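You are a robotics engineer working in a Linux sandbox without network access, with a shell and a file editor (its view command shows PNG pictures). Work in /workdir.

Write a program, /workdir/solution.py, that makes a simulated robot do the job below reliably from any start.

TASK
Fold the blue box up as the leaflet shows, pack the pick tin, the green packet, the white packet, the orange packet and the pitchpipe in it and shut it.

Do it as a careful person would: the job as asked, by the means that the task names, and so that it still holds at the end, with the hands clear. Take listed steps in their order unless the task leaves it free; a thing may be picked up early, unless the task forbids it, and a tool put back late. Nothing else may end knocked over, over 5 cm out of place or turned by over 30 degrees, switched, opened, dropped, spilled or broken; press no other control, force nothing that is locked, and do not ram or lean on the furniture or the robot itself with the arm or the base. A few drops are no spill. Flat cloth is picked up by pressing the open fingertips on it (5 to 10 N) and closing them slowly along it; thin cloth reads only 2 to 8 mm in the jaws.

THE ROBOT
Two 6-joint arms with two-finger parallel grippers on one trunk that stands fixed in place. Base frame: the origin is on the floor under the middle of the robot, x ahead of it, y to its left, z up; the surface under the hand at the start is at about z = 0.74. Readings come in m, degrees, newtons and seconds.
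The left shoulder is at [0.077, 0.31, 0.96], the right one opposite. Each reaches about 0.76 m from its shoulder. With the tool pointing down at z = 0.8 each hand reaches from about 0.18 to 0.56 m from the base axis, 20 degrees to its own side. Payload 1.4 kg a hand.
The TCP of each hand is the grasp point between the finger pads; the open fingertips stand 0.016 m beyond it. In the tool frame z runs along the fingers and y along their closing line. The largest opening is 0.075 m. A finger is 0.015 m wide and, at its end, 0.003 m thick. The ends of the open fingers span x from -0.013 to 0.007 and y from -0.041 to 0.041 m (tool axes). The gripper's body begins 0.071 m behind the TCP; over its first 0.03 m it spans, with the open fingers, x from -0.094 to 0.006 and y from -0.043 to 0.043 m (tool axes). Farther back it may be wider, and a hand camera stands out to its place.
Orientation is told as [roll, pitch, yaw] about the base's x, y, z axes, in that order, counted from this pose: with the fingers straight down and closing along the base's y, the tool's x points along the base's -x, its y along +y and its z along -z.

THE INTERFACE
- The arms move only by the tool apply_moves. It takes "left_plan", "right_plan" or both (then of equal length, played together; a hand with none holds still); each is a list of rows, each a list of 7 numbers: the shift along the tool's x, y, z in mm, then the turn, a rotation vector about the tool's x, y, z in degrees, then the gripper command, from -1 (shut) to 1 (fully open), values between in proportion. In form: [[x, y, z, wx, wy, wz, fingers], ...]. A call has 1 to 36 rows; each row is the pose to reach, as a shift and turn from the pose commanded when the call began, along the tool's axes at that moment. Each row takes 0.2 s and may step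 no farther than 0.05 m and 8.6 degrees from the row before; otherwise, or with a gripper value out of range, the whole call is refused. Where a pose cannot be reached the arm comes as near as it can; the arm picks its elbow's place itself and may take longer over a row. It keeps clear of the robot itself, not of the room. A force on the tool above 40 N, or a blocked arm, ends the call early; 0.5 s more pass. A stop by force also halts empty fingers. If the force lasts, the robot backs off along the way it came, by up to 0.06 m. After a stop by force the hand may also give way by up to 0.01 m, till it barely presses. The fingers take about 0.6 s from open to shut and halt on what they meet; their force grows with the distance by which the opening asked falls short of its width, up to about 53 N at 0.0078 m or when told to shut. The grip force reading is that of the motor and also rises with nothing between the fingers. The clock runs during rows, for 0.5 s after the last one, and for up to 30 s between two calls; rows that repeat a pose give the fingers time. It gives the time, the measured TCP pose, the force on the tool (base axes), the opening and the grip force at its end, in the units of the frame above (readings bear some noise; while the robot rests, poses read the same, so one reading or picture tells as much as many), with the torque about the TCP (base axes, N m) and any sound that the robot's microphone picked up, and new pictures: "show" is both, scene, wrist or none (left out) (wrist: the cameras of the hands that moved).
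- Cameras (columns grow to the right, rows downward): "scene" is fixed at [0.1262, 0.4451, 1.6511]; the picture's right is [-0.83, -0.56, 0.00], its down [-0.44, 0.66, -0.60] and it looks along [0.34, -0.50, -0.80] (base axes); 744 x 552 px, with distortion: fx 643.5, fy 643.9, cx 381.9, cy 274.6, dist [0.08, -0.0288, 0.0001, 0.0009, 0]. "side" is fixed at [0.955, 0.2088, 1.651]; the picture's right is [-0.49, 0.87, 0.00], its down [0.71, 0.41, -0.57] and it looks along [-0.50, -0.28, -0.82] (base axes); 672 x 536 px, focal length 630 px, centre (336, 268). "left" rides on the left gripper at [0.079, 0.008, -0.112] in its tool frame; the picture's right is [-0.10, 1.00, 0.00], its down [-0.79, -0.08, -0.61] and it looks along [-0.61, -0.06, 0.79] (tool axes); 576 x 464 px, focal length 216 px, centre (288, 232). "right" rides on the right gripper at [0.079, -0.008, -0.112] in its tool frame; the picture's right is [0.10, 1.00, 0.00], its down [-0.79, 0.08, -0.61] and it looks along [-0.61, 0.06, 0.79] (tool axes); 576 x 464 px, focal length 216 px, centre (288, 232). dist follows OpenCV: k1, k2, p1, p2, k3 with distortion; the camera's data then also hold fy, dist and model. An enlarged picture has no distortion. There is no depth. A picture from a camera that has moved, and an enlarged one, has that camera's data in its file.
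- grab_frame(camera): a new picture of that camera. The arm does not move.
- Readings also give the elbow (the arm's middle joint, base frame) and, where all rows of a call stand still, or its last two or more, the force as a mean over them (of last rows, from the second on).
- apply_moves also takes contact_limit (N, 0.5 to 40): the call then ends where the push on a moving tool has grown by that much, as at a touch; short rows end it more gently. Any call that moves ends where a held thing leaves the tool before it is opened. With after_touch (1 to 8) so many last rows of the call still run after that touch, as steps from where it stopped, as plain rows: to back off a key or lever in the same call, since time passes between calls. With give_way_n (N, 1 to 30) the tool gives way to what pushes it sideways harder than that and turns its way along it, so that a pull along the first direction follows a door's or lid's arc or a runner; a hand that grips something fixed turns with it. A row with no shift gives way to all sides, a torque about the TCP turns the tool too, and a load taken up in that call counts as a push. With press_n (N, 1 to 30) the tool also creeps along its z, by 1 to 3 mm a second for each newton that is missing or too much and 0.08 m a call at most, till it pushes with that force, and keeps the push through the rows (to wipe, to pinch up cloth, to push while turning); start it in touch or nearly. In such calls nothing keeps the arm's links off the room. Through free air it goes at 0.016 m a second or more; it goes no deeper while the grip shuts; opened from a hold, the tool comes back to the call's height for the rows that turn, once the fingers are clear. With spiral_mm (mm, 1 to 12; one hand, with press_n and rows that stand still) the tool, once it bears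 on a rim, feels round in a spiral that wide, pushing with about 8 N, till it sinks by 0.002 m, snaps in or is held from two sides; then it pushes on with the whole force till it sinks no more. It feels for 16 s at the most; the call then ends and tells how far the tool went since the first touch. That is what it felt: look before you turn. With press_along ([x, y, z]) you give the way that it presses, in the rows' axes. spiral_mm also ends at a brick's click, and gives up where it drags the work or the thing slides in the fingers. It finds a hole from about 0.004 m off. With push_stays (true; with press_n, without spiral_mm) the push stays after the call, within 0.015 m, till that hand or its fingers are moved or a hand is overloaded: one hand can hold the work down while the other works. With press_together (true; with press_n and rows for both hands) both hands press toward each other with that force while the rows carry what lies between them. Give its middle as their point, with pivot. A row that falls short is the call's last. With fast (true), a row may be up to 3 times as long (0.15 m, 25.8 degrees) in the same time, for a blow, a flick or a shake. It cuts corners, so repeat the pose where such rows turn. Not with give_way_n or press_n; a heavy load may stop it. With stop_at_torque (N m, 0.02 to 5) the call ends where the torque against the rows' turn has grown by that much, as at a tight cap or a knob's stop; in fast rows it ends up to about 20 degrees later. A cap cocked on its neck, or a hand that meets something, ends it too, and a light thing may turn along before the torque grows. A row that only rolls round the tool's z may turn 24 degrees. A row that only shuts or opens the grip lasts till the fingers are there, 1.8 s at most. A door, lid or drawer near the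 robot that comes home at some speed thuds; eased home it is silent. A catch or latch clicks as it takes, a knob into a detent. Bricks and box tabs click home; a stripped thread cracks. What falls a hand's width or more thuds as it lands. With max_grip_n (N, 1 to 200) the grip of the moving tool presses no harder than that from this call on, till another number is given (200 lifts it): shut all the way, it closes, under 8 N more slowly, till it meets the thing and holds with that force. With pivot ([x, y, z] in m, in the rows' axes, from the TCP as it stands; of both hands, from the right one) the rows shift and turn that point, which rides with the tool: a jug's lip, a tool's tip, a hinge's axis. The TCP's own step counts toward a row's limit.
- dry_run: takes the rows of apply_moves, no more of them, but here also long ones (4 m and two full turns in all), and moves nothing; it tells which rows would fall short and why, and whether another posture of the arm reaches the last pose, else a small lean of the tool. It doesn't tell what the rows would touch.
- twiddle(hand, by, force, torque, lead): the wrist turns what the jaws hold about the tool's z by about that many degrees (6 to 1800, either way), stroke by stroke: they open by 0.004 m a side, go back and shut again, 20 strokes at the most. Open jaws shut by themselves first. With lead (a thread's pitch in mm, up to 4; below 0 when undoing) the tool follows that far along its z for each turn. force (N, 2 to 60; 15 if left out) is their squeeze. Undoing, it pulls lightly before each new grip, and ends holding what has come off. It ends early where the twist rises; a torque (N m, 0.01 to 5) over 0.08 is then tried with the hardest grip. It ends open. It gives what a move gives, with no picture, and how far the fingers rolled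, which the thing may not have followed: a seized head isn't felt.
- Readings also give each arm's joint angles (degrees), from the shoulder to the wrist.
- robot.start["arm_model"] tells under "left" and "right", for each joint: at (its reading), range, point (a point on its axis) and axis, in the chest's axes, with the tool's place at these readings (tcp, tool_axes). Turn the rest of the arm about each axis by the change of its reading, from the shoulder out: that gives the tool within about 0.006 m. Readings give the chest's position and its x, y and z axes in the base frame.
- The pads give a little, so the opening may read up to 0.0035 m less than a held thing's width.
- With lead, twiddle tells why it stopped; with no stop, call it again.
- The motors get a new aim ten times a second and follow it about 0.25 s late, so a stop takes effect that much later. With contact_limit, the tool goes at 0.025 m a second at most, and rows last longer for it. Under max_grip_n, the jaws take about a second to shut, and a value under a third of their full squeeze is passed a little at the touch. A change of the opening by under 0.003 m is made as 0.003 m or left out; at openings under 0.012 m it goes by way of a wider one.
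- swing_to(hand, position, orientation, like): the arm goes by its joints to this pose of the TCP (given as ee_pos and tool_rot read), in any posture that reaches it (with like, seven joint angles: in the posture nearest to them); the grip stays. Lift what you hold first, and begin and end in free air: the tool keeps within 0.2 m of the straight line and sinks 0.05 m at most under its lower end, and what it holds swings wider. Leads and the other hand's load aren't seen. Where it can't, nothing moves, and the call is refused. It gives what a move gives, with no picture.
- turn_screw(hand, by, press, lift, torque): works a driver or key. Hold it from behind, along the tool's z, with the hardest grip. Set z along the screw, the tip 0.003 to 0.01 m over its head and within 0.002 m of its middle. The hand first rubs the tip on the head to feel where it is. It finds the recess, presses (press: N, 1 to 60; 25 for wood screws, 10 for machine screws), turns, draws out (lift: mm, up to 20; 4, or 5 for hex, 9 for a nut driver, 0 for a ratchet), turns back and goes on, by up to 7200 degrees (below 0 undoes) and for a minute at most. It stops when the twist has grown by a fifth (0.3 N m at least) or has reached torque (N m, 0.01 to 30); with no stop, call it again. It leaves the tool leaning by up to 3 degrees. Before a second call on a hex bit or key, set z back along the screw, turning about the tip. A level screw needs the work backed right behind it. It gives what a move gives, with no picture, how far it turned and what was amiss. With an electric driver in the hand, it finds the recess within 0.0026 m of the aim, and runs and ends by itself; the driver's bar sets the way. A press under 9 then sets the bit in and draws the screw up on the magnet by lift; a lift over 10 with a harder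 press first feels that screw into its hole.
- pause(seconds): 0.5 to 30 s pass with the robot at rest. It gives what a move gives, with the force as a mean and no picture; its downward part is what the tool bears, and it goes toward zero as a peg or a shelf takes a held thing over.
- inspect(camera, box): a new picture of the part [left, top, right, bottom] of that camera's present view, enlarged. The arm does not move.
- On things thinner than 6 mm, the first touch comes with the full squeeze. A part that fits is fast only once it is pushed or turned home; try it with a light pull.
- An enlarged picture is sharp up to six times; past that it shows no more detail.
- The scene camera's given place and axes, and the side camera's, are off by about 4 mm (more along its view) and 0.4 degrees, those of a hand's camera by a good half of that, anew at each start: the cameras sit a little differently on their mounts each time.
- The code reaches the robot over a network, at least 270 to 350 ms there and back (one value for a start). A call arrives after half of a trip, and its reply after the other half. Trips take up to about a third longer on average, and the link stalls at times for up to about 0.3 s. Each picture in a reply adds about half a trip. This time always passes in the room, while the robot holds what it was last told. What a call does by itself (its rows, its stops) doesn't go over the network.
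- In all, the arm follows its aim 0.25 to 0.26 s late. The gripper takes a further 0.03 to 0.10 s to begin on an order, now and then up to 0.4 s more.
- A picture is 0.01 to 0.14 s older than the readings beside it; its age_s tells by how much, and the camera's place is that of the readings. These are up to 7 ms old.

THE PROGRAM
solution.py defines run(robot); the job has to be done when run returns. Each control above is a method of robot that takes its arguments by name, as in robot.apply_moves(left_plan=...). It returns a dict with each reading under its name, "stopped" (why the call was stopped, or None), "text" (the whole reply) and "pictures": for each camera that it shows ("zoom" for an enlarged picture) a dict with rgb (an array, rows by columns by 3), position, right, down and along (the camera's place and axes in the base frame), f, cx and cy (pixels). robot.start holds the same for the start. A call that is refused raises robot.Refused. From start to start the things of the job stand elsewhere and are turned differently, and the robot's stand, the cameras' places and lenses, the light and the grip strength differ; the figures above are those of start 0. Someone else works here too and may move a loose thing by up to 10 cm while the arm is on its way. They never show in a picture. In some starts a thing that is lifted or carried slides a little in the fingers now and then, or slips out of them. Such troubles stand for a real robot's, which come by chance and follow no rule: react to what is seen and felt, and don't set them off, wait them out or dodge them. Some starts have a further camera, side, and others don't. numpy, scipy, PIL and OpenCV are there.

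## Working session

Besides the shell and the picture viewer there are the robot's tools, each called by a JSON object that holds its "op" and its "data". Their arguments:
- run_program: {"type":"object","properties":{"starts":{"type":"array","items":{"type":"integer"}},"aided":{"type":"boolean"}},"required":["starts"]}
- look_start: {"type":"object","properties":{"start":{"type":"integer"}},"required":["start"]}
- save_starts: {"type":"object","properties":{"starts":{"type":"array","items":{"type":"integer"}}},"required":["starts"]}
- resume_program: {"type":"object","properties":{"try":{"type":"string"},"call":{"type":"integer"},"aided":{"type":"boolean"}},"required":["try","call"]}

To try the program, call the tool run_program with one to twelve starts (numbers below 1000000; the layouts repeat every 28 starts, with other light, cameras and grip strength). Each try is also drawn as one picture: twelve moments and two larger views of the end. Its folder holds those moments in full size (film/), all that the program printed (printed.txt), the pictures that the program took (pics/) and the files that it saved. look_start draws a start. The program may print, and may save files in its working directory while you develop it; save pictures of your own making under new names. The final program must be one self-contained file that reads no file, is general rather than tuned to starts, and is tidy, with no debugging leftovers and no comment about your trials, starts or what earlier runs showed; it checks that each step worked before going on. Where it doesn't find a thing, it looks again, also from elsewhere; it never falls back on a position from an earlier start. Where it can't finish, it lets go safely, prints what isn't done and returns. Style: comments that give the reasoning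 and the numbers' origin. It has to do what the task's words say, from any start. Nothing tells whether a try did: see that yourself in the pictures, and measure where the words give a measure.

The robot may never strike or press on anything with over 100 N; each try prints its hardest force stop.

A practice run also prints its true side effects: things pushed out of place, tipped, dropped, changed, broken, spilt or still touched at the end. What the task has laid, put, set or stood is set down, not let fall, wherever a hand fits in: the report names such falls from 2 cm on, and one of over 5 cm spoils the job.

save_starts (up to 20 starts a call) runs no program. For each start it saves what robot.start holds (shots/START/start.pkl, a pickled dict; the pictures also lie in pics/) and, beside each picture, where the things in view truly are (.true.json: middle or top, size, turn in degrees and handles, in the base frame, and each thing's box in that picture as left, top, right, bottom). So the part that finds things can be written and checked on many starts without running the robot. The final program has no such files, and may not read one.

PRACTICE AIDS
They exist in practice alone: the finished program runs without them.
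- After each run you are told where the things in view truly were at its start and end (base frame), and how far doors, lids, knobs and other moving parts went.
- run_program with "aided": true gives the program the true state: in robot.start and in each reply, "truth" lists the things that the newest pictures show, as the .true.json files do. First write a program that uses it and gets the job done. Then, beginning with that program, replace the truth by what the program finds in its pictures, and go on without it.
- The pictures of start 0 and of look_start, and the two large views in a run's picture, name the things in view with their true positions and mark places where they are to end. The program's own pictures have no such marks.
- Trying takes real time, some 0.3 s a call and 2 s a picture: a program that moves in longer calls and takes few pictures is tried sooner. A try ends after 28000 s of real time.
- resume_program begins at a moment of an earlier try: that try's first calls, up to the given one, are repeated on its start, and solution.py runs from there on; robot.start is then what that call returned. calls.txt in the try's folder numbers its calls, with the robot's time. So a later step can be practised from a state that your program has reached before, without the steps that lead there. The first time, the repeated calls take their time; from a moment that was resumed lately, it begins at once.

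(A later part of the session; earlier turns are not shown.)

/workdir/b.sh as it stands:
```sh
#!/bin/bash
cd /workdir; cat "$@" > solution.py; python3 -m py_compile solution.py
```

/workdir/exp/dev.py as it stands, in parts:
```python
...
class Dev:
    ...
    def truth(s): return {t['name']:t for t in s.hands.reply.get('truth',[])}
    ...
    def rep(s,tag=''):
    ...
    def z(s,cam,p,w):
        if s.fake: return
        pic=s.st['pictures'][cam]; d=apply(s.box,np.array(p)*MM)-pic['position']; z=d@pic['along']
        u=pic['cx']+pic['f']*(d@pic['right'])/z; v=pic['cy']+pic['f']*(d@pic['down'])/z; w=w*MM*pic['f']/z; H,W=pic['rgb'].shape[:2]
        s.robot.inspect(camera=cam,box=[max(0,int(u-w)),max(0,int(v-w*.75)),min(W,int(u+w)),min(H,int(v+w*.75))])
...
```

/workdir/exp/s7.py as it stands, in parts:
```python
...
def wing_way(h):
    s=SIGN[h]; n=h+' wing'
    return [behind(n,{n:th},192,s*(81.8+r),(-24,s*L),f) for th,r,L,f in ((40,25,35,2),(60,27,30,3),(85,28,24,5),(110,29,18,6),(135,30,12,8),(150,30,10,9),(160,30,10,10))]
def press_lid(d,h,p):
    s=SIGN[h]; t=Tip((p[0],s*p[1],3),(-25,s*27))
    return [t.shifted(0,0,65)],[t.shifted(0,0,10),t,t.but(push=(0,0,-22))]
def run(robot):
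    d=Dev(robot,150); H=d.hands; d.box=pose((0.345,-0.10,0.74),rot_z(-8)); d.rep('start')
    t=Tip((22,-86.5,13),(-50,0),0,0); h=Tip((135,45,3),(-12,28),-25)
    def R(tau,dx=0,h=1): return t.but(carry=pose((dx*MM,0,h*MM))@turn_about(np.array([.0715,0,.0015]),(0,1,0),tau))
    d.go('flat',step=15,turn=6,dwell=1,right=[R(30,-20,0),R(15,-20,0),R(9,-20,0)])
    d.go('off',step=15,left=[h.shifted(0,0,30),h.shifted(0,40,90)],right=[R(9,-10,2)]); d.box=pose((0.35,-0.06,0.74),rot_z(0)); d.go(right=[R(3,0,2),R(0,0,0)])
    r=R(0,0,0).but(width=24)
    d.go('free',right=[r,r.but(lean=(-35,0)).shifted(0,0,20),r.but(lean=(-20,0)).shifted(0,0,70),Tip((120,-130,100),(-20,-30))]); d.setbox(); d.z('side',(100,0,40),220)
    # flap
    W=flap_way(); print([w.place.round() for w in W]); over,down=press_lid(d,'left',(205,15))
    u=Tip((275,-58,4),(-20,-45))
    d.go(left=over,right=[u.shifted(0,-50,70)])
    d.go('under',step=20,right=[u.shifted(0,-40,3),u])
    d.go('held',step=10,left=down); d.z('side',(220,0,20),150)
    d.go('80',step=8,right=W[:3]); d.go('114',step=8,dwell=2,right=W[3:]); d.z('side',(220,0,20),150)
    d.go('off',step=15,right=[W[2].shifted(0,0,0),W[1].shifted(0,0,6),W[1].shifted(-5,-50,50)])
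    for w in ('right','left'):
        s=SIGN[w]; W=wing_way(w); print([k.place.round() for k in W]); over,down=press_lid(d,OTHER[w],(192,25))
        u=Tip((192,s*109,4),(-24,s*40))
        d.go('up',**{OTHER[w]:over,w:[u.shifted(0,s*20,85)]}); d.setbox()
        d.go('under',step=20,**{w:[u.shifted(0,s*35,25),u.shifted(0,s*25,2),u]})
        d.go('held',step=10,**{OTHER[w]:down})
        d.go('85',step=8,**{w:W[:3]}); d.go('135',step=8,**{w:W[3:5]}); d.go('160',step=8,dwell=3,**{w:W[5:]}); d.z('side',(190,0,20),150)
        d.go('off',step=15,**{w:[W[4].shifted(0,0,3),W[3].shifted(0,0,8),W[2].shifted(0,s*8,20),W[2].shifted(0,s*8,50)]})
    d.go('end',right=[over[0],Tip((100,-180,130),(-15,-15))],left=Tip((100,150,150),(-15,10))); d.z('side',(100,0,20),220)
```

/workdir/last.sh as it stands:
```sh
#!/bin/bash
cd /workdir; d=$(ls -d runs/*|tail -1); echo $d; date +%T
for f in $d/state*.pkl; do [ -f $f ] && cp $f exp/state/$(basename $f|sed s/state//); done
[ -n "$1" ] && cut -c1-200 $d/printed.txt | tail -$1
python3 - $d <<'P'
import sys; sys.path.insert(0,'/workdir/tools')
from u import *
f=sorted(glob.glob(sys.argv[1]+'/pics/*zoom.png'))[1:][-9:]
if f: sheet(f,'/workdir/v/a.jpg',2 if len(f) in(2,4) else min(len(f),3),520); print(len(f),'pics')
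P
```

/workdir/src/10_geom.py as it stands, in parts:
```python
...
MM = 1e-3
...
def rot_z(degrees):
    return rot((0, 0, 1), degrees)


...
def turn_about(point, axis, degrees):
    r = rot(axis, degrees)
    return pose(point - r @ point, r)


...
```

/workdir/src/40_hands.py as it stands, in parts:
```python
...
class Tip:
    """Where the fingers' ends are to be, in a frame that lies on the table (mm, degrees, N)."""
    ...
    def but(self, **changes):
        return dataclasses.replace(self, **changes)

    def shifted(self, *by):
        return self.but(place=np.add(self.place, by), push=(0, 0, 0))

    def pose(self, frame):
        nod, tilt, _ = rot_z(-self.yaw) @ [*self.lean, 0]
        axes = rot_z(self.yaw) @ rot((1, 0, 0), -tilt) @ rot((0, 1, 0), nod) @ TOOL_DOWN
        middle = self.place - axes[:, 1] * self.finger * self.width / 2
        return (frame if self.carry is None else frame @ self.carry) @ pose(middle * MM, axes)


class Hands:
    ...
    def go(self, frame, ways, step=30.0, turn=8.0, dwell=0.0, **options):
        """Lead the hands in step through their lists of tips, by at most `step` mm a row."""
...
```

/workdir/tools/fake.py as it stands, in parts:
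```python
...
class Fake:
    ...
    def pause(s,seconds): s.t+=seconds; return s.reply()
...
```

View /workdir/v/a.jpg

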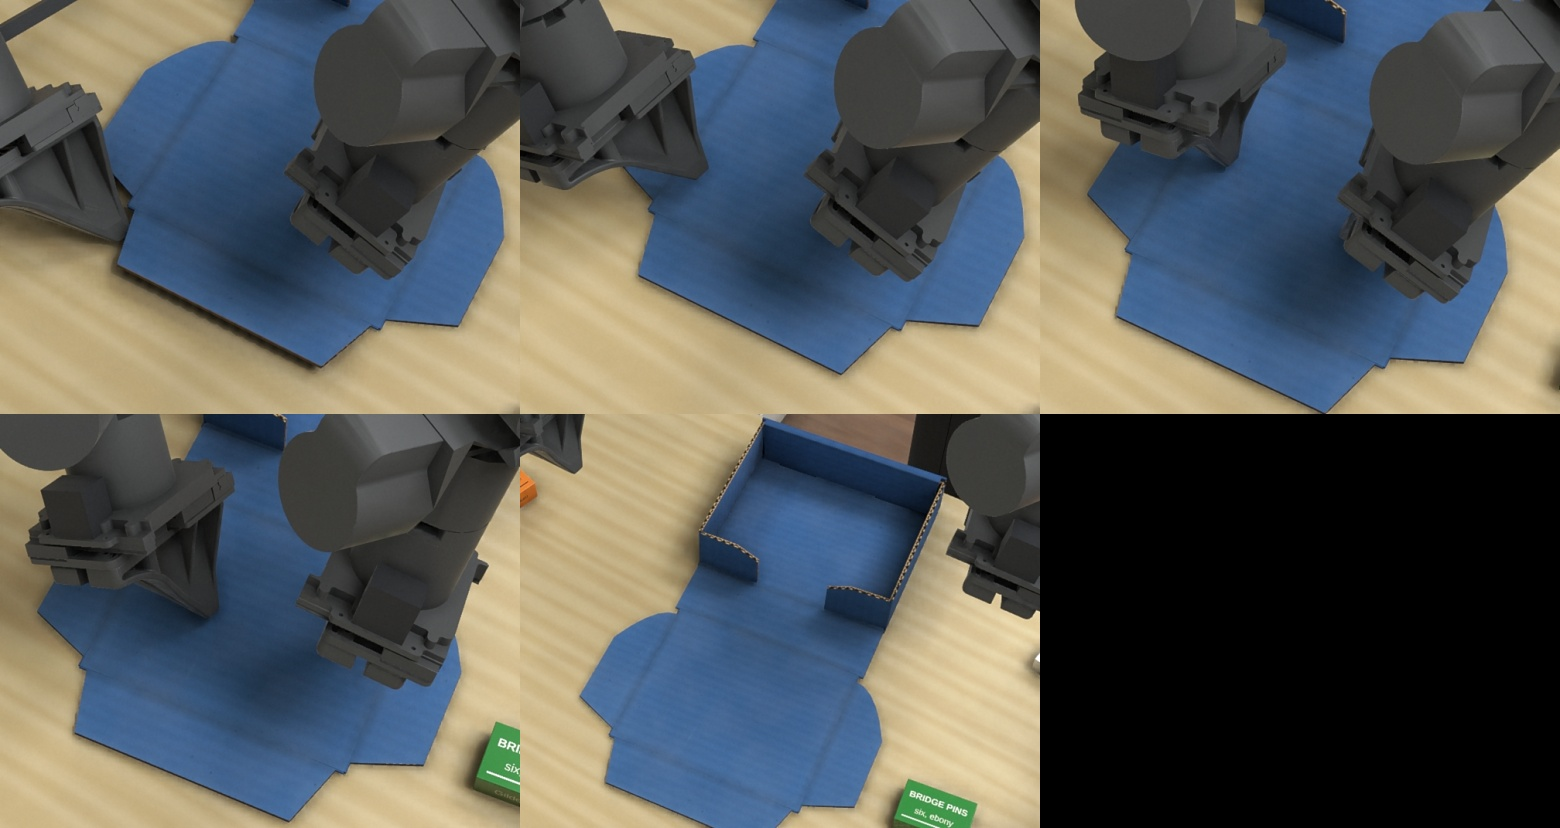

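```bash
cd /workdir && ls runs/044_start0/pics runs/044_start0/film; sed -n 136,153p runs/044_start0/calls.txt | paste - <(sed -n 136,153p runs/043_start0/calls.txt)
```

```text
runs/044_start0/film:
00_285s.png
01_302s.png
02_302s.png
03_318s.png
04_318s.png
05_337s.png
06_337s.png
07_355s.png
08_355s.png
09_375s.png
10_375s.png
11_389s.png

runs/044_start0/pics:
203_zoom.json
203_zoom.png
207_zoom.json
207_zoom.png
211_zoom.json
211_zoom.png
220_zoom.json
220_zoom.png
229_zoom.json
229_zoom.png
232_zoom.json
232_zoom.png
136 285.4 s apply_moves	136 285.4 s apply_moves
137 288.5 s apply_moves	137 288.5 s apply_moves
138 291.0 s apply_moves	138 291.0 s apply_moves
139 293.6 s apply_moves	139 293.6 s apply_moves
140 296.2 s apply_moves	140 296.2 s apply_moves
141 298.4 s apply_moves	141 298.4 s apply_moves
142 300.3 s apply_moves	142 300.3 s apply_moves
143 302.4 s apply_moves	143 302.4 s apply_moves
144 302.8 s inspect	144 302.8 s inspect
145 306.1 s apply_moves	145 306.1 s apply_moves
146 306.4 s inspect	146 306.4 s inspect
147 309.3 s apply_moves	147 309.3 s apply_moves
148 309.7 s inspect	148 309.7 s inspect
149 312.6 s apply_moves	149 312.6 s apply_moves
150 314.9 s apply_moves	150 314.9 s apply_moves
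151 318.3 s apply_moves	151 315.2 s inspect
152 321.1 s apply_moves	152 319.2 s apply_moves
153 322.6 s apply_moves	153 322.5 s apply_moves
```

View /workdir/runs/044_start0/film.png

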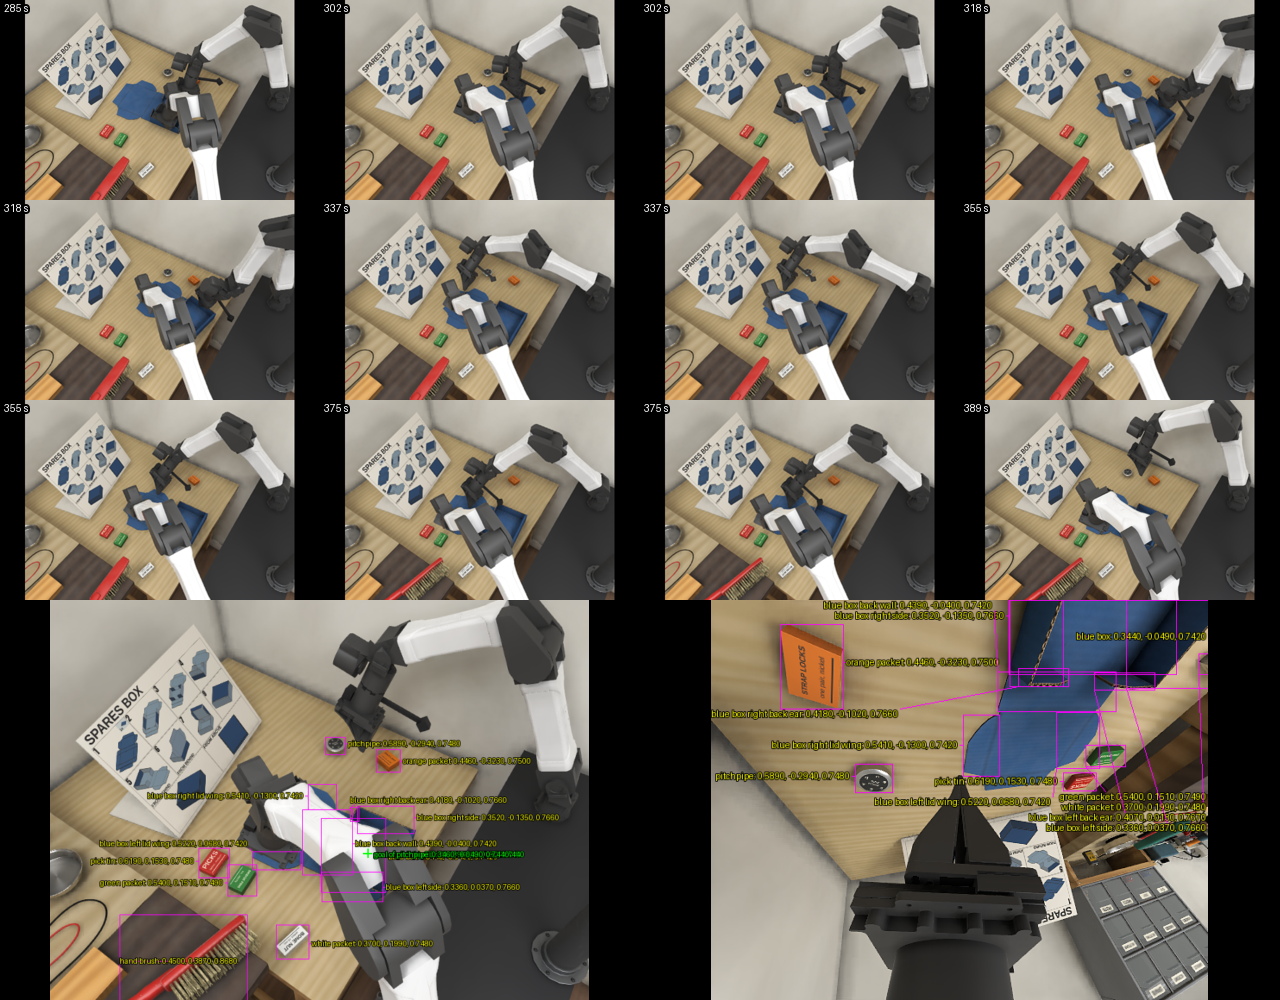

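```bash
cd /workdir
cat > exp/s8.py <<'E'
def run(robot):
    d=Dev(robot,143); H=d.hands; d.box=pose((0.345,-0.10,0.74),rot_z(-8)); d.rep('start')
    print(robot.start['right_gripper_force'],robot.start['right_torque'])
    t=Tip((22,-86.5,13),(-50,0),0,0)
    def R(tau,dx=0,h=1): return t.but(carry=pose((dx*MM,0,h*MM))@turn_about(np.array([.0715,0,.0015]),(0,1,0),tau))
    d.go('75',step=15,turn=6,right=[R(75,-92)])
    d.go('90',step=15,turn=6,dwell=1,right=[R(90,-108)])
    d.go('75',step=15,turn=6,right=[R(75,-92)])
    d.go('50',step=15,turn=6,right=[R(60,-60),R(48,-20,0)])
    robot.pause(seconds=6); H.reply=d.robot.pause(seconds=1); d.go('w',right=R(48,-20,0))
    d.z('side',(-20,-60,120),200); d.z('scene',(-20,60,150),200)
E
./b.sh src/10_geom.py src/20_box.py src/40_hands.py exp/dev.py exp/lib.py exp/s8.py
```

```text
(no output)
```

{"op": "resume_program", "data": {"try": "runs/043_start0", "call": 143, "aided": true}}

```text
start 0: the program ran to its end; ended at 321 s after 9 calls; force stops 0; side effects: spares box right side is still touched; picture: runs/045_start0/film.png
truly, at the start (base frame, m): blue box middle [0.43, -0.06, 0.741], turned -85.0 degrees; pick tin middle [0.619, 0.153, 0.748], turned -83.0 degrees; blue box inside top [0.432, -0.06, 0.743], turned -85.0 degrees; green packet middle [0.54, 0.152, 0.749], turned 97.0 degrees; white packet middle [0.37, 0.199, 0.748], turned 78.0 degrees; orange packet middle [0.446, -0.323, 0.75], turned 163.0 degrees; pitchpipe middle [0.589, -0.294, 0.748], turned -115.0 degrees; hand brush middle [0.405, 0.385, 0.889], turned -88.0 degrees; blue box right front ear middle [0.344, -0.178, 0.741], turned to -0.0 degrees (shut 90.0, open 0.0); blue box wall top middle [0.309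, -0.071, 0.741], turned to -0.0 degrees (shut 90.0, open 0.0); blue box inner wall middle [0.282, -0.074, 0.741], turned to 0.0 degrees (shut 90.0, open 0.0); blue box front wall middle [0.336, -0.069, 0.741], turned to -0.0 degrees (shut 90.0, open 0.0); blue box right side middle [0.441, -0.169, 0.741], turned to 0.0 degrees (shut 90.0, open 0.0); sponge middle [0.402, 0.675, 0.866]; blue box left front ear middle [0.323, 0.041, 0.741], turned to -0.0 degrees (shut 90.0, open 0.0); blue box left side middle [0.42, 0.05, 0.741], turned to 0.0 degrees (shut 90.0, open 0.0)
truly, at the end (base frame, m): blue box middle [0.34, -0.101, 0.796], turned -98.0 degrees; pick tin middle [0.619, 0.153, 0.748], turned -83.0 degrees; green packet middle [0.54, 0.152, 0.749], turned 97.0 degrees; white packet middle [0.37, 0.199, 0.748], turned 78.0 degrees; orange packet middle [0.446, -0.323, 0.75], turned 163.0 degrees; pitchpipe middle [0.589, -0.294, 0.748], turned -115.0 degrees; blue box right side middle [0.346, -0.189, 0.811], turned to 89.6 degrees (shut 90.0, open 0.0); blue box right back ear middle [0.394, -0.169, 0.759], turned to 89.7 degrees (shut 90.0, open 0.0); blue box left side middle [0.37, -0.017, 0.811], turned to 88.6 degrees (shut 90.0, open 0.0); blue box inner wall middle [0.318, -0.098, 0.862], turned to 98.5 degrees (shut 90.0, open 0.0); blue box front wall middle [0.312, -0.097, 0.866], turned to 89.5 degrees (shut 90.0, open 0.0); blue box back wall middle [0.41, -0.11, 0.741], turned to 49.8 degrees (shut 90.0, open 0.0); blue box wall top middle [0.332, -0.1, 0.879], turned to 80.5 degrees (shut 90.0, open 0.0); blue box left back ear middle [0.41, -0.049, 0.759], turned to 89.5 degrees (shut 90.0, open 0.0); blue box left lid wing middle [0.515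, -0.024, 0.742], turned to 0.2 degrees (shut 90.0, open 0.0); blue box right lid wing middle [0.488, -0.222, 0.742], turned to 0.2 degrees (shut 90.0, open 0.0)
truly, parts that move: blue box right front ear turns from 90 (shut) to 0 (open) degrees: -0 at the start, -0 to -0 on the way, -0 at the end; blue box wall top turns from 90 (shut) to 0 (open) degrees: -0 at the start, -0 to 80.5 on the way, 80.5 at the end; blue box inner wall turns from 90 (shut) to 0 (open) degrees: 0 at the start, 0 to 98.5 on the way, 98.5 at the end; blue box front wall turns from 90 (shut) to 0 (open) degrees: -0 at the start, -0 to 89.5 on the way, 89.5 at the end; blue box right side turns from 90 (shut) to 0 (open) degrees: 0 at the start, 0 to 89.7 on the way, 89.6 at the end; blue box left front ear turns from 90 (shut) to 0 (open) degrees: -0 at the start, -0 to -0 on the way, -0 at the end; blue box left side turns from 90 (shut) to 0 (open) degrees: 0 at the start, 0 to 89.3 on the way, 88.6 at the end; blue box left back ear turns from 90 (shut) to 0 (open) degrees: 80.2 at the start, 80.2 to 89.5 on the way, 89.5 at the end
143 start  l(73,134,97)w0F(0,0,-1) r(-8,-85,51)w2F(-3,-1,5) box(-28,3,61)0/56 
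53.2 [-0.09, -0.46, -0.06]
144 75  l(73,134,97)w0F(1,-1,-1) r(-21,-86,55)w2F(-2,0,6) box(-36,1,70)-1/74  back:74
145 90  l(73,134,97)w0F(1,0,0) r(-25,-86,56)w2F(-2,0,3) box(-37,1,73)0/89  back:89
146 75  l(73,134,97)w0F(0,0,0) r(-27,-87,56)w2F(4,1,1) box(-42,0,71)-1/76  back:76
147 50  l(73,134,97)w0F(1,0,0) r(17,-88,48)w2F(3,1,1) box(-7,-2,57)0/50  back:50 lbe:90
149 w  l(74,134,98)w0F(1,0,0) r(19,-88,48)w2F(0,1,1) box(-5,-2,56)0/50
```

```bash
cd /workdir && cat > exp/s8.py <<'E'
def run(robot):
    d=Dev(robot,149); H=d.hands; d.box=pose((0.345,-0.10,0.74),rot_z(-8)); d.rep('start')
    h=Tip((135,45,3),(-12,28),-25)
    d.z('side',(-20,-60,120),200)
    d.go('hold',step=8,left=[h,h.but(push=(0,0,-12))]); d.z('side',(60,0,40),220)
    d.go('w',left=[h.but(push=(0,0,-12))],dwell=3)
    d.z('scene',(-20,60,150),200)
E
./b.sh src/10_geom.py src/20_box.py src/40_hands.py exp/dev.py exp/lib.py exp/s8.py; cat runs/043_start0/calls.txt | head -3; ls runs/043_start0
```

```text
1 1.0 s swing_to
2 2.8 s swing_to
3 4.0 s swing_to
calls.txt
film
film.png
pics
printed.txt
solution.py
state137.pkl
state138.pkl
state139.pkl
state140.pkl
state141.pkl
state142.pkl
state143.pkl
state145.pkl
state147.pkl
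state149.pkl
state150.pkl
state152.pkl
state153.pkl
state155.pkl
```

{"op": "resume_program", "data": {"try": "runs/043_start0", "call": 149, "aided": true}}

```text
start 0: the program ran to its end; ended at 321 s after 5 calls; force stops 0; side effects: spares box lid is still touched; spares box right side is still touched; picture: runs/046_start0/film.png
truly, at the start (base frame, m): blue box middle [0.43, -0.06, 0.741], turned -85.0 degrees; pick tin middle [0.619, 0.153, 0.748], turned -83.0 degrees; blue box inside top [0.432, -0.06, 0.743], turned -85.0 degrees; green packet middle [0.54, 0.152, 0.749], turned 97.0 degrees; white packet middle [0.37, 0.199, 0.748], turned 78.0 degrees; orange packet middle [0.446, -0.323, 0.75], turned 163.0 degrees; pitchpipe middle [0.589, -0.294, 0.748], turned -115.0 degrees; hand brush middle [0.405, 0.385, 0.889], turned -88.0 degrees; blue box right front ear middle [0.344, -0.178, 0.741], turned to -0.0 degrees (shut 90.0, open 0.0); blue box wall top middle [0.309, -0.071, 0.741], turned to -0.0 degrees (shut 90.0, open 0.0); blue box inner wall middle [0.282, -0.074, 0.741], turned to 0.0 degrees (shut 90.0, open 0.0); blue box front wall middle [0.336, -0.069, 0.741], turned to -0.0 degrees (shut 90.0, open 0.0); blue box right side middle [0.441, -0.169, 0.741], turned to 0.0 degrees (shut 90.0, open 0.0); sponge middle [0.402, 0.675, 0.866]; blue box left front ear middle [0.323, 0.041, 0.741], turned to -0.0 degrees (shut 90.0, open 0.0); blue box left side middle [0.42, 0.05, 0.741], turned to 0.0 degrees (shut 90.0, open 0.0)
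truly, at the end (base frame, m): blue box middle [0.344, -0.101, 0.796], turned -98.0 degrees; pick tin middle [0.619, 0.153, 0.748], turned -83.0 degrees; blue box inside top [0.346, -0.102, 0.795], turned -98.0 degrees; green packet middle [0.54, 0.152, 0.749], turned 97.0 degrees; white packet middle [0.37, 0.199, 0.748], turned 78.0 degrees; orange packet middle [0.446, -0.323, 0.75], turned 163.0 degrees; pitchpipe middle [0.589, -0.294, 0.748], turned -115.0 degrees; blue box right side middle [0.35, -0.19, 0.811], turned to 89.6 degrees (shut 90.0, open 0.0); blue box left lid wing middle [0.52, -0.025, 0.742], turned to 0.3 degrees (shut 90.0, open 0.0); blue box right back ear middle [0.398, -0.17, 0.76], turned to 89.7 degrees (shut 90.0, open 0.0); blue box lid middle [0.503, -0.124, 0.741], turned to 0.2 degrees (shut 90.0, open 0.0); blue box left back ear middle [0.415, -0.05, 0.76], turned to 89.6 degrees (shut 90.0, open 0.0); blue box back wall middle [0.414, -0.111, 0.742], turned to 48.9 degrees (shut 90.0, open 0.0); blue box inner wall middle [0.321, -0.098, 0.861], turned to 98.5 degrees (shut 90.0, open 0.0); blue box front wall middle [0.315, -0.097, 0.865], turned to 89.5 degrees (shut 90.0, open 0.0); blue box wall top middle [0.335, -0.1, 0.879], turned to 80.5 degrees (shut 90.0, open 0.0)
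truly, parts that move: blue box right front ear turns from 90 (shut) to 0 (open) degrees: -0 at the start, -0 to -0 on the way, -0 at the end; blue box wall top turns from 90 (shut) to 0 (open) degrees: -0 at the start, -0 to 80.5 on the way, 80.5 at the end; blue box inner wall turns from 90 (shut) to 0 (open) degrees: 0 at the start, 0 to 98.5 on the way, 98.5 at the end; blue box front wall turns from 90 (shut) to 0 (open) degrees: -0 at the start, -0 to 89.5 on the way, 89.5 at the end; blue box right side turns from 90 (shut) to 0 (open) degrees: 0 at the start, 0 to 89.7 on the way, 89.6 at the end; blue box left front ear turns from 90 (shut) to 0 (open) degrees: -0 at the start, -0 to -0 on the way, -0 at the end; blue box left side turns from 90 (shut) to 0 (open) degrees: 0 at the start, 0 to 88.6 on the way, 88.6 at the end; blue box right back ear turns from 90 (shut) to 0 (open) degrees: 89.9 at the start, 89.7 to 89.9 on the way, 89.7 at the end
149 start  l(133,45,21)w0F(-8,4,1) r(22,-88,48)w2F(-1,0,0) box(-1,-1,56)0/49 
151 hold  l(132,45,2)w0F(-6,4,17) r(23,-88,48)w2F(0,0,0) box(-1,-1,56)0/49 
153 w  l(132,45,2)w0F(-4,3,17) r(23,-88,48)w2F(0,-1,0) box(-1,-1,56)0/49
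```

```bash
cd /workdir
cp runs/046_start0/state153.pkl exp/state/153.pkl; python3 - <<'E'
s=open('exp/s7.py').read()
s=s.replace("Dev(robot,150)","Dev(robot,153)").replace("R(15,-20,0),R(9,-20,0)","R(18,-20,0),R(11,-20,0)").replace("R(9,-10,2)","R(11,-10,2)").replace("pose((0.35,-0.06,0.74)","pose((0.35,-0.075,0.74)")
s=s.replace("(40,25,35,2),(60,27,30,3)","(40,25,30,2),(60,27,27,3)").replace("(-24,s*40)","(-24,s*32)").replace("s*109","s*111").replace("u.shifted(0,s*35,25),u.shifted(0,s*25,2)","u.shifted(0,s*22,25),u.shifted(0,s*20,2)").replace("(-25,s*27))","(-28,s*27))")
open('exp/s7.py','w').write(s)
E
./b.sh src/10_geom.py src/20_box.py src/40_hands.py exp/dev.py exp/lib.py exp/s7.py; python3 tools/fake.py "[((.35,-.075,0),(0,0))]"; python3 -c "
import sys; sys.path.insert(0,'tools')
from u import *
print(truth(0)['hand brush'])"
```

```text
(0.35, -0.075, 0) (0, 0)
  13s free low:11 
[array([284., -58.,  -0.]), array([283., -55.,  11.]), array([269., -52.,  25.]), array([256., -50.,  31.]), array([247., -48.,  30.])]
[array([ 192., -109.,    8.]), array([ 192., -101.,   22.]), array([192., -89.,  29.]), array([192., -77.,  30.]), array([192., -64.,  26.]), array([192., -58.,  21.]), array([192., -55.,  16.])]
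[array([192., 109.,   8.]), array([192., 101.,  22.]), array([192.,  89.,  29.]), array([192.,  77.,  30.]), array([192.,  64.,  26.]), array([192.,  58.,  21.]), array([192.,  55.,  16.])]
  time 72
{'name': 'hand brush', 'centre': [0.405, 0.385, 0.889], 'size': [0.284, 0.036, 0.078], 'yaw': -88.0, 'tilt': 0, 'foot_top_z': [0.85, 0.928], 'handles': [[0.402, 0.469, 0.913]], 'box': [143, 249, 350, 281]}
```

{"op": "resume_program", "data": {"try": "runs/046_start0", "call": 153, "aided": true}}

```text
start 0: the program ran to its end; ended at 394 s after 31 calls; force stops 0; side effects: none; picture: runs/047_start0/film.png
truly, at the start (base frame, m): blue box middle [0.43, -0.06, 0.741], turned -85.0 degrees; pick tin middle [0.619, 0.153, 0.748], turned -83.0 degrees; blue box inside top [0.432, -0.06, 0.743], turned -85.0 degrees; green packet middle [0.54, 0.152, 0.749], turned 97.0 degrees; white packet middle [0.37, 0.199, 0.748], turned 78.0 degrees; orange packet middle [0.446, -0.323, 0.75], turned 163.0 degrees; pitchpipe middle [0.589, -0.294, 0.748], turned -115.0 degrees; hand brush middle [0.405, 0.385, 0.889], turned -88.0 degrees; blue box right front ear middle [0.344, -0.178, 0.741], turned to -0.0 degrees (shut 90.0, open 0.0); blue box wall top middle [0.309, -0.071, 0.741], turned to -0.0 degrees (shut 90.0, open 0.0); blue box inner wall middle [0.282, -0.074, 0.741], turned to 0.0 degrees (shut 90.0, open 0.0); blue box front wall middle [0.336, -0.069, 0.741], turned to -0.0 degrees (shut 90.0, open 0.0); blue box right side middle [0.441, -0.169, 0.741], turned to 0.0 degrees (shut 90.0, open 0.0); sponge middle [0.402, 0.675, 0.866]; blue box left front ear middle [0.323, 0.041, 0.741], turned to -0.0 degrees (shut 90.0, open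 0.0); blue box left side middle [0.42, 0.05, 0.741], turned to 0.0 degrees (shut 90.0, open 0.0)
truly, at the end (base frame, m): blue box middle [0.345, -0.06, 0.742], turned -84.0 degrees; pick tin middle [0.619, 0.153, 0.748], turned -83.0 degrees; blue box inside top [0.347, -0.059, 0.744], turned -84.0 degrees; green packet middle [0.54, 0.152, 0.749], turned 97.0 degrees; white packet middle [0.37, 0.199, 0.748], turned 78.0 degrees; orange packet middle [0.446, -0.323, 0.75], turned 163.0 degrees; pitchpipe middle [0.589, -0.294, 0.748], turned -115.0 degrees; blue box left back ear middle [0.408, 0.008, 0.767], turned to 87.1 degrees (shut 90.0, open 0.0); blue box right back ear middle [0.42, -0.112, 0.766], turned to 89.8 degrees (shut 90.0, open 0.0); blue box right side middle [0.355, -0.146, 0.766], turned to 89.9 degrees (shut 90.0, open 0.0); blue box left side middle [0.335, 0.027, 0.766], turned to 88.7 degrees (shut 90.0, open 0.0); blue box right lid wing middle [0.544, -0.138, 0.742], turned to 0.3 degrees (shut 90.0, open 0.0); blue box left lid wing middle [0.521, 0.06, 0.742], turned to 0.1 degrees (shut 90.0, open 0.0); blue box back wall middle [0.44, -0.049, 0.742], turned to -2.4 degrees (shut 90.0, open 0.0); blue box left front ear middle [0.271, -0.01, 0.766], turned to 89.8 degrees (shut 90.0, open 0.0); blue box right front ear middle [0.284, -0.124, 0.765], turned to 89.6 degrees (shut 90.0, open 0.0)
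truly, parts that move: blue box right front ear turns from 90 (shut) to 0 (open) degrees: -0 at the start, -0 to 89.6 on the way, 89.6 at the end; blue box wall top turns from 90 (shut) to 0 (open) degrees: -0 at the start, -0 to 80.5 on the way, 80.5 at the end; blue box inner wall turns from 90 (shut) to 0 (open) degrees: 0 at the start, 0 to 98.5 on the way, 98.5 at the end; blue box front wall turns from 90 (shut) to 0 (open) degrees: -0 at the start, -0 to 89.5 on the way, 89.5 at the end; blue box right side turns from 90 (shut) to 0 (open) degrees: 0 at the start, 0 to 90 on the way, 89.9 at the end; blue box left front ear turns from 90 (shut) to 0 (open) degrees: -0 at the start, -0 to 89.8 on the way, 89.8 at the end; blue box left side turns from 90 (shut) to 0 (open) degrees: 0 at the start, 0 to 88.7 on the way, 88.7 at the end; blue box left back ear turns from 90 (shut) to 0 (open) degrees: 87.1 at the start, 87.1 to 87.1 on the way, 87.1 at the end
153 start  l(133,44,2)w0F(-1,2,18) r(27,-88,46)w2F(1,-1,-4) box(6,-3,32)0/20  lbe:87 back:14 lw:2 lid:5
154 flat  l(131,44,2)w0F(-3,2,17) r(10,-86,26)w2F(5,-2,4) box(-1,1,7)-2/5  back:-19 lid:14
155 off  l(135,85,89)w0F(-3,1,-2) r(14,-86,24)w2F(-2,0,2) box(-3,3,6)0/3  back:-8
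157 free  l(141,41,90)w0F(-1,0,-2) r(120,-132,99)w0F(-4,1,0) box(8,1,1)0/0  back:-0 lid:3
[array([284., -58.,  -0.]), array([283., -55.,  11.]), array([269., -52.,  25.]), array([256., -50.,  31.]), array([247., -48.,  30.])]
160 under  l(204,16,69)w0F(0,-1,1) r(275,-58,6)w0F(-1,0,0) box(-2,3,2)3/0 
161 held  l(201,17,-4)w0F(-8,8,28) r(276,-59,5)w0F(-1,0,0) box(-1,2,2)3/0  lid:2 back:-2
163 80  l(201,16,-4)w0F(-7,7,28) r(262,-47,26)w0F(-4,0,1) box(-1,2,2)3/0 
164 114  l(201,16,-3)w0F(-8,7,27) r(231,-47,20)w0F(-2,-1,-2) box(-1,2,2)3/0 
166 off  l(201,16,-3)w0F(-8,7,28) r(278,-106,57)w0F(4,0,-2) box(-1,1,2)3/1 
[array([ 192., -109.,    8.]), array([ 192., -101.,   22.]), array([192., -89.,  29.]), array([192., -77.,  30.]), array([192., -64.,  26.]), array([192., -58.,  21.]), array([192., -55.,  16.])]
167 up  l(191,25,64)w0F(3,-2,-1) r(192,-132,89)w0F(-2,0,-1) box(-6,3,2)4/1 
168 under  l(198,8,64)w0F(3,-2,-1) r(191,-112,6)w0F(2,0,1)  
169 held  l(188,26,-3)w0F(-7,7,28) r(191,-112,6)w0F(0,0,2)  
170 85  l(188,26,-3)w0F(-8,8,27) r(190,-74,33)w0F(2,0,-1)  
171 135  l(188,26,-3)w0F(-8,8,28) r(184,-50,23)w0F(-6,-1,1)  
172 160  l(188,25,-3)w0F(-7,6,27) r(181,-49,6)w0F(0,0,1) box(2,-0,2)0/1 
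174 off  l(188,25,-3)w0F(-7,7,28) r(193,-98,75)w0F(3,0,-4) box(2,-0,2)0/1 
[array([192., 109.,   8.]), array([192., 101.,  22.]), array([192.,  89.,  29.]), array([192.,  77.,  30.]), array([192.,  64.,  26.]), array([192.,  58.,  21.]), array([192.,  55.,  16.])]
175 up  l(192,131,87)w0F(3,-1,0) r(192,-26,69)w0F(0,-1,1) box(-2,14,2)4/1 
176 under  l(191,111,4)w0F(-4,3,2) r(191,-53,69)w0F(1,-1,1) box(-2,-2,2)-1/1  lw:-0
177 held  l(191,111,4)w0F(-2,1,2) r(188,-27,-1)w0F(-7,-6,29) box(-1,-2,2)-1/1 
178 85  l(188,75,36)w0F(-4,3,0) r(188,-27,-1)w0F(-7,-5,28) box(-1,-2,2)-1/1 
179 135  l(183,51,23)w0F(-6,4,1) r(188,-27,-1)w0F(-7,-5,27) box(-1,-2,2)-1/1 
180 160  l(180,53,6)w0F(-2,3,1) r(188,-27,-1)w0F(-8,-4,28) box(-1,-2,2)-1/1 
182 off  l(192,98,76)w0F(1,0,-2) r(188,-27,-1)w0F(-7,-5,28) box(-1,-2,2)-1/1 
183 end  box(-4,-2,2)-2/1
```

```bash
cd /workdir && ./last.sh
```

```text
runs/047_start0
14:41:21
5 pics
```

View /workdir/v/a.jpg

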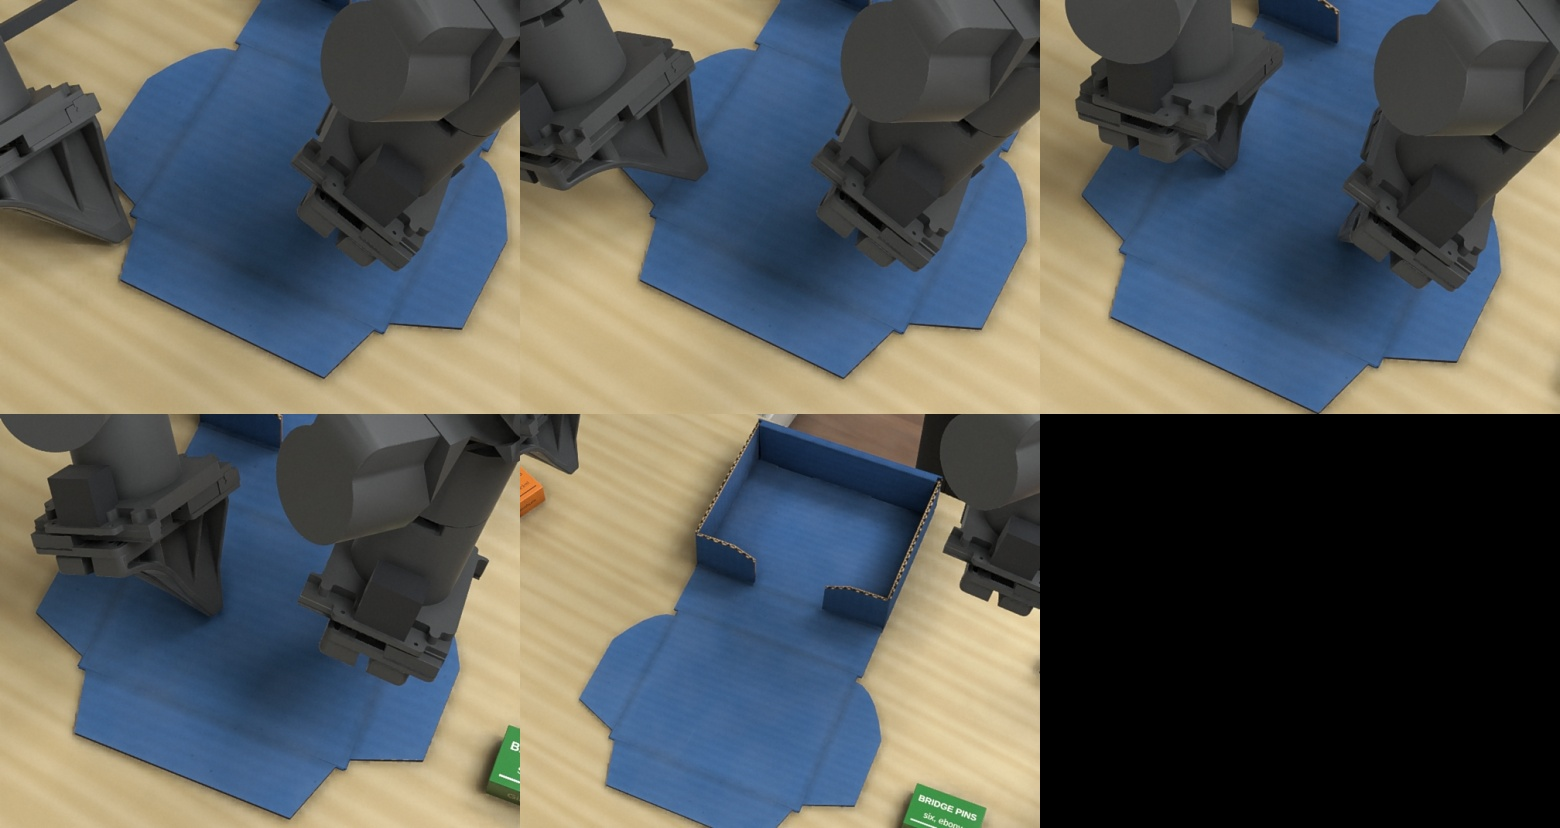

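```bash
cd /workdir
cp runs/043_start0/state149.pkl exp/state/149.pkl; python3 - <<'E'
s=open('exp/s7.py').read()
s=s.replace("Dev(robot,153)","Dev(robot,149)").replace("    d.go('flat'","    d.go('hold',step=8,left=[h,h.but(push=(0,0,-12))])\n    d.go('flat'")
open('exp/s7.py','w').write(s)
E
./b.sh src/10_geom.py src/20_box.py src/40_hands.py exp/dev.py exp/lib.py exp/s7.py
```

```text
(no output)
```

{"op": "resume_program", "data": {"try": "runs/043_start0", "call": 149, "aided": true}}

```text
start 0: the program ran to its end; ended at 390 s after 32 calls; force stops 0; side effects: none; picture: runs/048_start0/film.png
truly, at the start (base frame, m): blue box middle [0.43, -0.06, 0.741], turned -85.0 degrees; pick tin middle [0.619, 0.153, 0.748], turned -83.0 degrees; blue box inside top [0.432, -0.06, 0.743], turned -85.0 degrees; green packet middle [0.54, 0.152, 0.749], turned 97.0 degrees; white packet middle [0.37, 0.199, 0.748], turned 78.0 degrees; orange packet middle [0.446, -0.323, 0.75], turned 163.0 degrees; pitchpipe middle [0.589, -0.294, 0.748], turned -115.0 degrees; hand brush middle [0.405, 0.385, 0.889], turned -88.0 degrees; blue box right front ear middle [0.344, -0.178, 0.741], turned to -0.0 degrees (shut 90.0, open 0.0); blue box wall top middle [0.309, -0.071, 0.741], turned to -0.0 degrees (shut 90.0, open 0.0); blue box inner wall middle [0.282, -0.074, 0.741], turned to 0.0 degrees (shut 90.0, open 0.0); blue box front wall middle [0.336, -0.069, 0.741], turned to -0.0 degrees (shut 90.0, open 0.0); blue box right side middle [0.441, -0.169, 0.741], turned to 0.0 degrees (shut 90.0, open 0.0); sponge middle [0.402, 0.675, 0.866]; blue box left front ear middle [0.323, 0.041, 0.741], turned to -0.0 degrees (shut 90.0, open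 0.0); blue box left side middle [0.42, 0.05, 0.741], turned to 0.0 degrees (shut 90.0, open 0.0)
truly, at the end (base frame, m): blue box middle [0.305, -0.054, 0.741], turned -83.0 degrees; pick tin middle [0.619, 0.153, 0.748], turned -83.0 degrees; blue box inside top [0.307, -0.054, 0.743], turned -83.0 degrees; green packet middle [0.54, 0.152, 0.749], turned 97.0 degrees; white packet middle [0.37, 0.199, 0.748], turned 78.0 degrees; orange packet middle [0.446, -0.323, 0.75], turned 163.0 degrees; pitchpipe middle [0.589, -0.294, 0.748], turned -115.0 degrees; blue box right lid wing middle [0.487, -0.11, 0.801], turned to 100.1 degrees (shut 90.0, open 0.0); blue box left lid wing middle [0.467, 0.047, 0.801], turned to 98.6 degrees (shut 90.0, open 0.0); blue box right back ear middle [0.381, -0.105, 0.765], turned to 89.5 degrees (shut 90.0, open 0.0); blue box left back ear middle [0.365, 0.015, 0.766], turned to 89.5 degrees (shut 90.0, open 0.0); blue box right side middle [0.316, -0.14, 0.765], turned to 90.7 degrees (shut 90.0, open 0.0); blue box left side middle [0.294, 0.032, 0.765], turned to 88.7 degrees (shut 90.0, open 0.0); blue box lid middle [0.481, -0.032, 0.784], turned to -0.7 degrees (shut 90.0, open 0.0); blue box back wall middle [0.398, -0.042, 0.75], turned to 22.3 degrees (shut 90.0, open 0.0); blue box lid flap middle [0.559, -0.021, 0.816], turned to 1.2 degrees (shut 90.0, open 0.0)
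truly, parts that move: blue box right front ear turns from 90 (shut) to 0 (open) degrees: -0 at the start, -0 to -0 on the way, -0 at the end; blue box wall top turns from 90 (shut) to 0 (open) degrees: -0 at the start, -0 to 80.5 on the way, 80.5 at the end; blue box inner wall turns from 90 (shut) to 0 (open) degrees: 0 at the start, 0 to 98.5 on the way, 98.5 at the end; blue box front wall turns from 90 (shut) to 0 (open) degrees: -0 at the start, -0 to 89.5 on the way, 89.5 at the end; blue box right side turns from 90 (shut) to 0 (open) degrees: 0 at the start, 0 to 91.2 on the way, 90.7 at the end; blue box left front ear turns from 90 (shut) to 0 (open) degrees: -0 at the start, -0 to -0 on the way, -0 at the end; blue box left side turns from 90 (shut) to 0 (open) degrees: 0 at the start, 0 to 88.7 on the way, 88.7 at the end; blue box left lid wing turns from 90 (shut) to 0 (open) degrees: 0.2 at the start, 0.2 to 171.7 on the way, 98.6 at the end
21)w0F(-8,4,1) r(22,-88,48)w2F(-1,0,0) box(-1,-1,56)0/49 
150 hold  l(132,46,2)w0F(-1,2,17) r(23,-88,48)w2F(0,-1,1) box(-1,-1,56)0/49 
151 flat  l(133,46,2)w0F(-1,2,16) r(1,-90,21)w2F(-11,-2,18) box(-23,-2,16)0/12  rs:91 back:12
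152 off  l(135,85,89)w0F(7,-1,0) r(13,-89,23)w2F(-1,-1,1) box(-9,-1,17)0/11  back:18
154 free  l(140,41,89)w0F(-1,-1,0) r(121,-131,99)w0F(-5,1,1) box(2,-1,1)0/0 
[array([284., -58.,  -0.]), array([283., -55.,  11.]), array([269., -52.,  25.]), array([256., -50.,  31.]), array([247., -48.,  30.])]
157 under  l(204,15,67)w0F(1,0,1) r(274,-58,5)w0F(-5,0,3)  
158 held  l(201,17,-1)w0F(-10,11,33) r(276,-61,3)w0F(-3,-2,1) box(4,5,38)-1/22  lid flap:8 lw:8 back:20
160 80  l(202,17,-2)w0F(-8,9,29) r(276,-65,7)w0F(17,-3,-14) box(5,3,36)-1/21  lw:6 lid flap:11
161 114  l(204,15,-3)w0F(-6,7,27) r(231,-48,20)w0F(-5,-1,0) box(5,1,27)-1/21  lw:2 lid flap:1
163 off  l(204,15,-3)w0F(-6,8,27) r(278,-105,57)w0F(3,1,-1) box(6,1,27)-1/21 
[array([ 192., -109.,    8.]), array([ 192., -101.,   22.]), array([192., -89.,  29.]), array([192., -77.,  30.]), array([192., -64.,  26.]), array([192., -58.,  21.]), array([192., -55.,  16.])]
164 up  l(193,27,65)w0F(0,0,-2) r(190,-131,87)w0F(1,-1,-3) box(-8,4,1)0/0  back:22
165 under  l(201,22,66)w0F(-1,0,-1) r(192,-111,5)w0F(0,0,2)  
166 held  l(190,27,-2)w0F(-6,8,28) r(192,-114,3)w0F(-5,0,0) box(1,3,28)0/21  rw:15
167 85  l(190,27,-3)w0F(-8,7,27) r(192,-93,28)w0F(-2,-8,2) box(1,3,28)0/21  rw:61
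168 135  l(190,27,-3)w0F(-8,8,28) r(191,-61,25)w0F(-4,-6,2) box(1,3,28)0/21  rw:126
169 160  l(190,27,-3)w0F(-7,7,28) r(191,-52,12)w0F(0,-3,5) box(1,3,28)0/21  rw:161
171 off  l(190,27,-3)w0F(-7,8,27) r(192,-99,77)w0F(0,0,-3) box(1,3,28)0/21  rw:93
[array([192., 109.,   8.]), array([192., 101.,  22.]), array([192.,  89.,  29.]), array([192.,  77.,  30.]), array([192.,  64.,  26.]), array([192.,  58.,  21.]), array([192.,  55.,  16.])]
172 up  l(192,132,84)w0F(-2,1,-2) r(191,-26,70)w0F(0,-1,1) box(-18,25,3)9/1 
173 under  l(191,112,3)w0F(-2,1,2) r(198,-83,69)w0F(0,0,2)  
174 held  l(192,115,1)w0F(-1,2,1) r(200,-34,1)w0F(-6,-7,28) box(7,-7,29)5/23  lw:35 rw:172
175 85  l(190,95,24)w0F(-2,5,-3) r(200,-34,1)w0F(-5,-7,26) box(7,-7,29)5/23  lw:77
176 135  l(187,69,21)w0F(-4,9,2) r(200,-34,1)w0F(-6,-7,27) box(7,-7,29)5/23  lw:138
177 160  l(188,61,8)w0F(-1,6,4) r(200,-33,1)w0F(-8,-7,28) box(7,-7,29)5/23  lw:172
179 off  l(192,99,77)w0F(-2,1,0) r(200,-33,1)w0F(-7,-8,28) box(7,-7,29)5/23  lw:99
180 end  box(-22,-4,1)-2/0  rw:100
```

```bash
cd /workdir && ./last.sh
```

```text
runs/048_start0
14:44:26
5 pics
```

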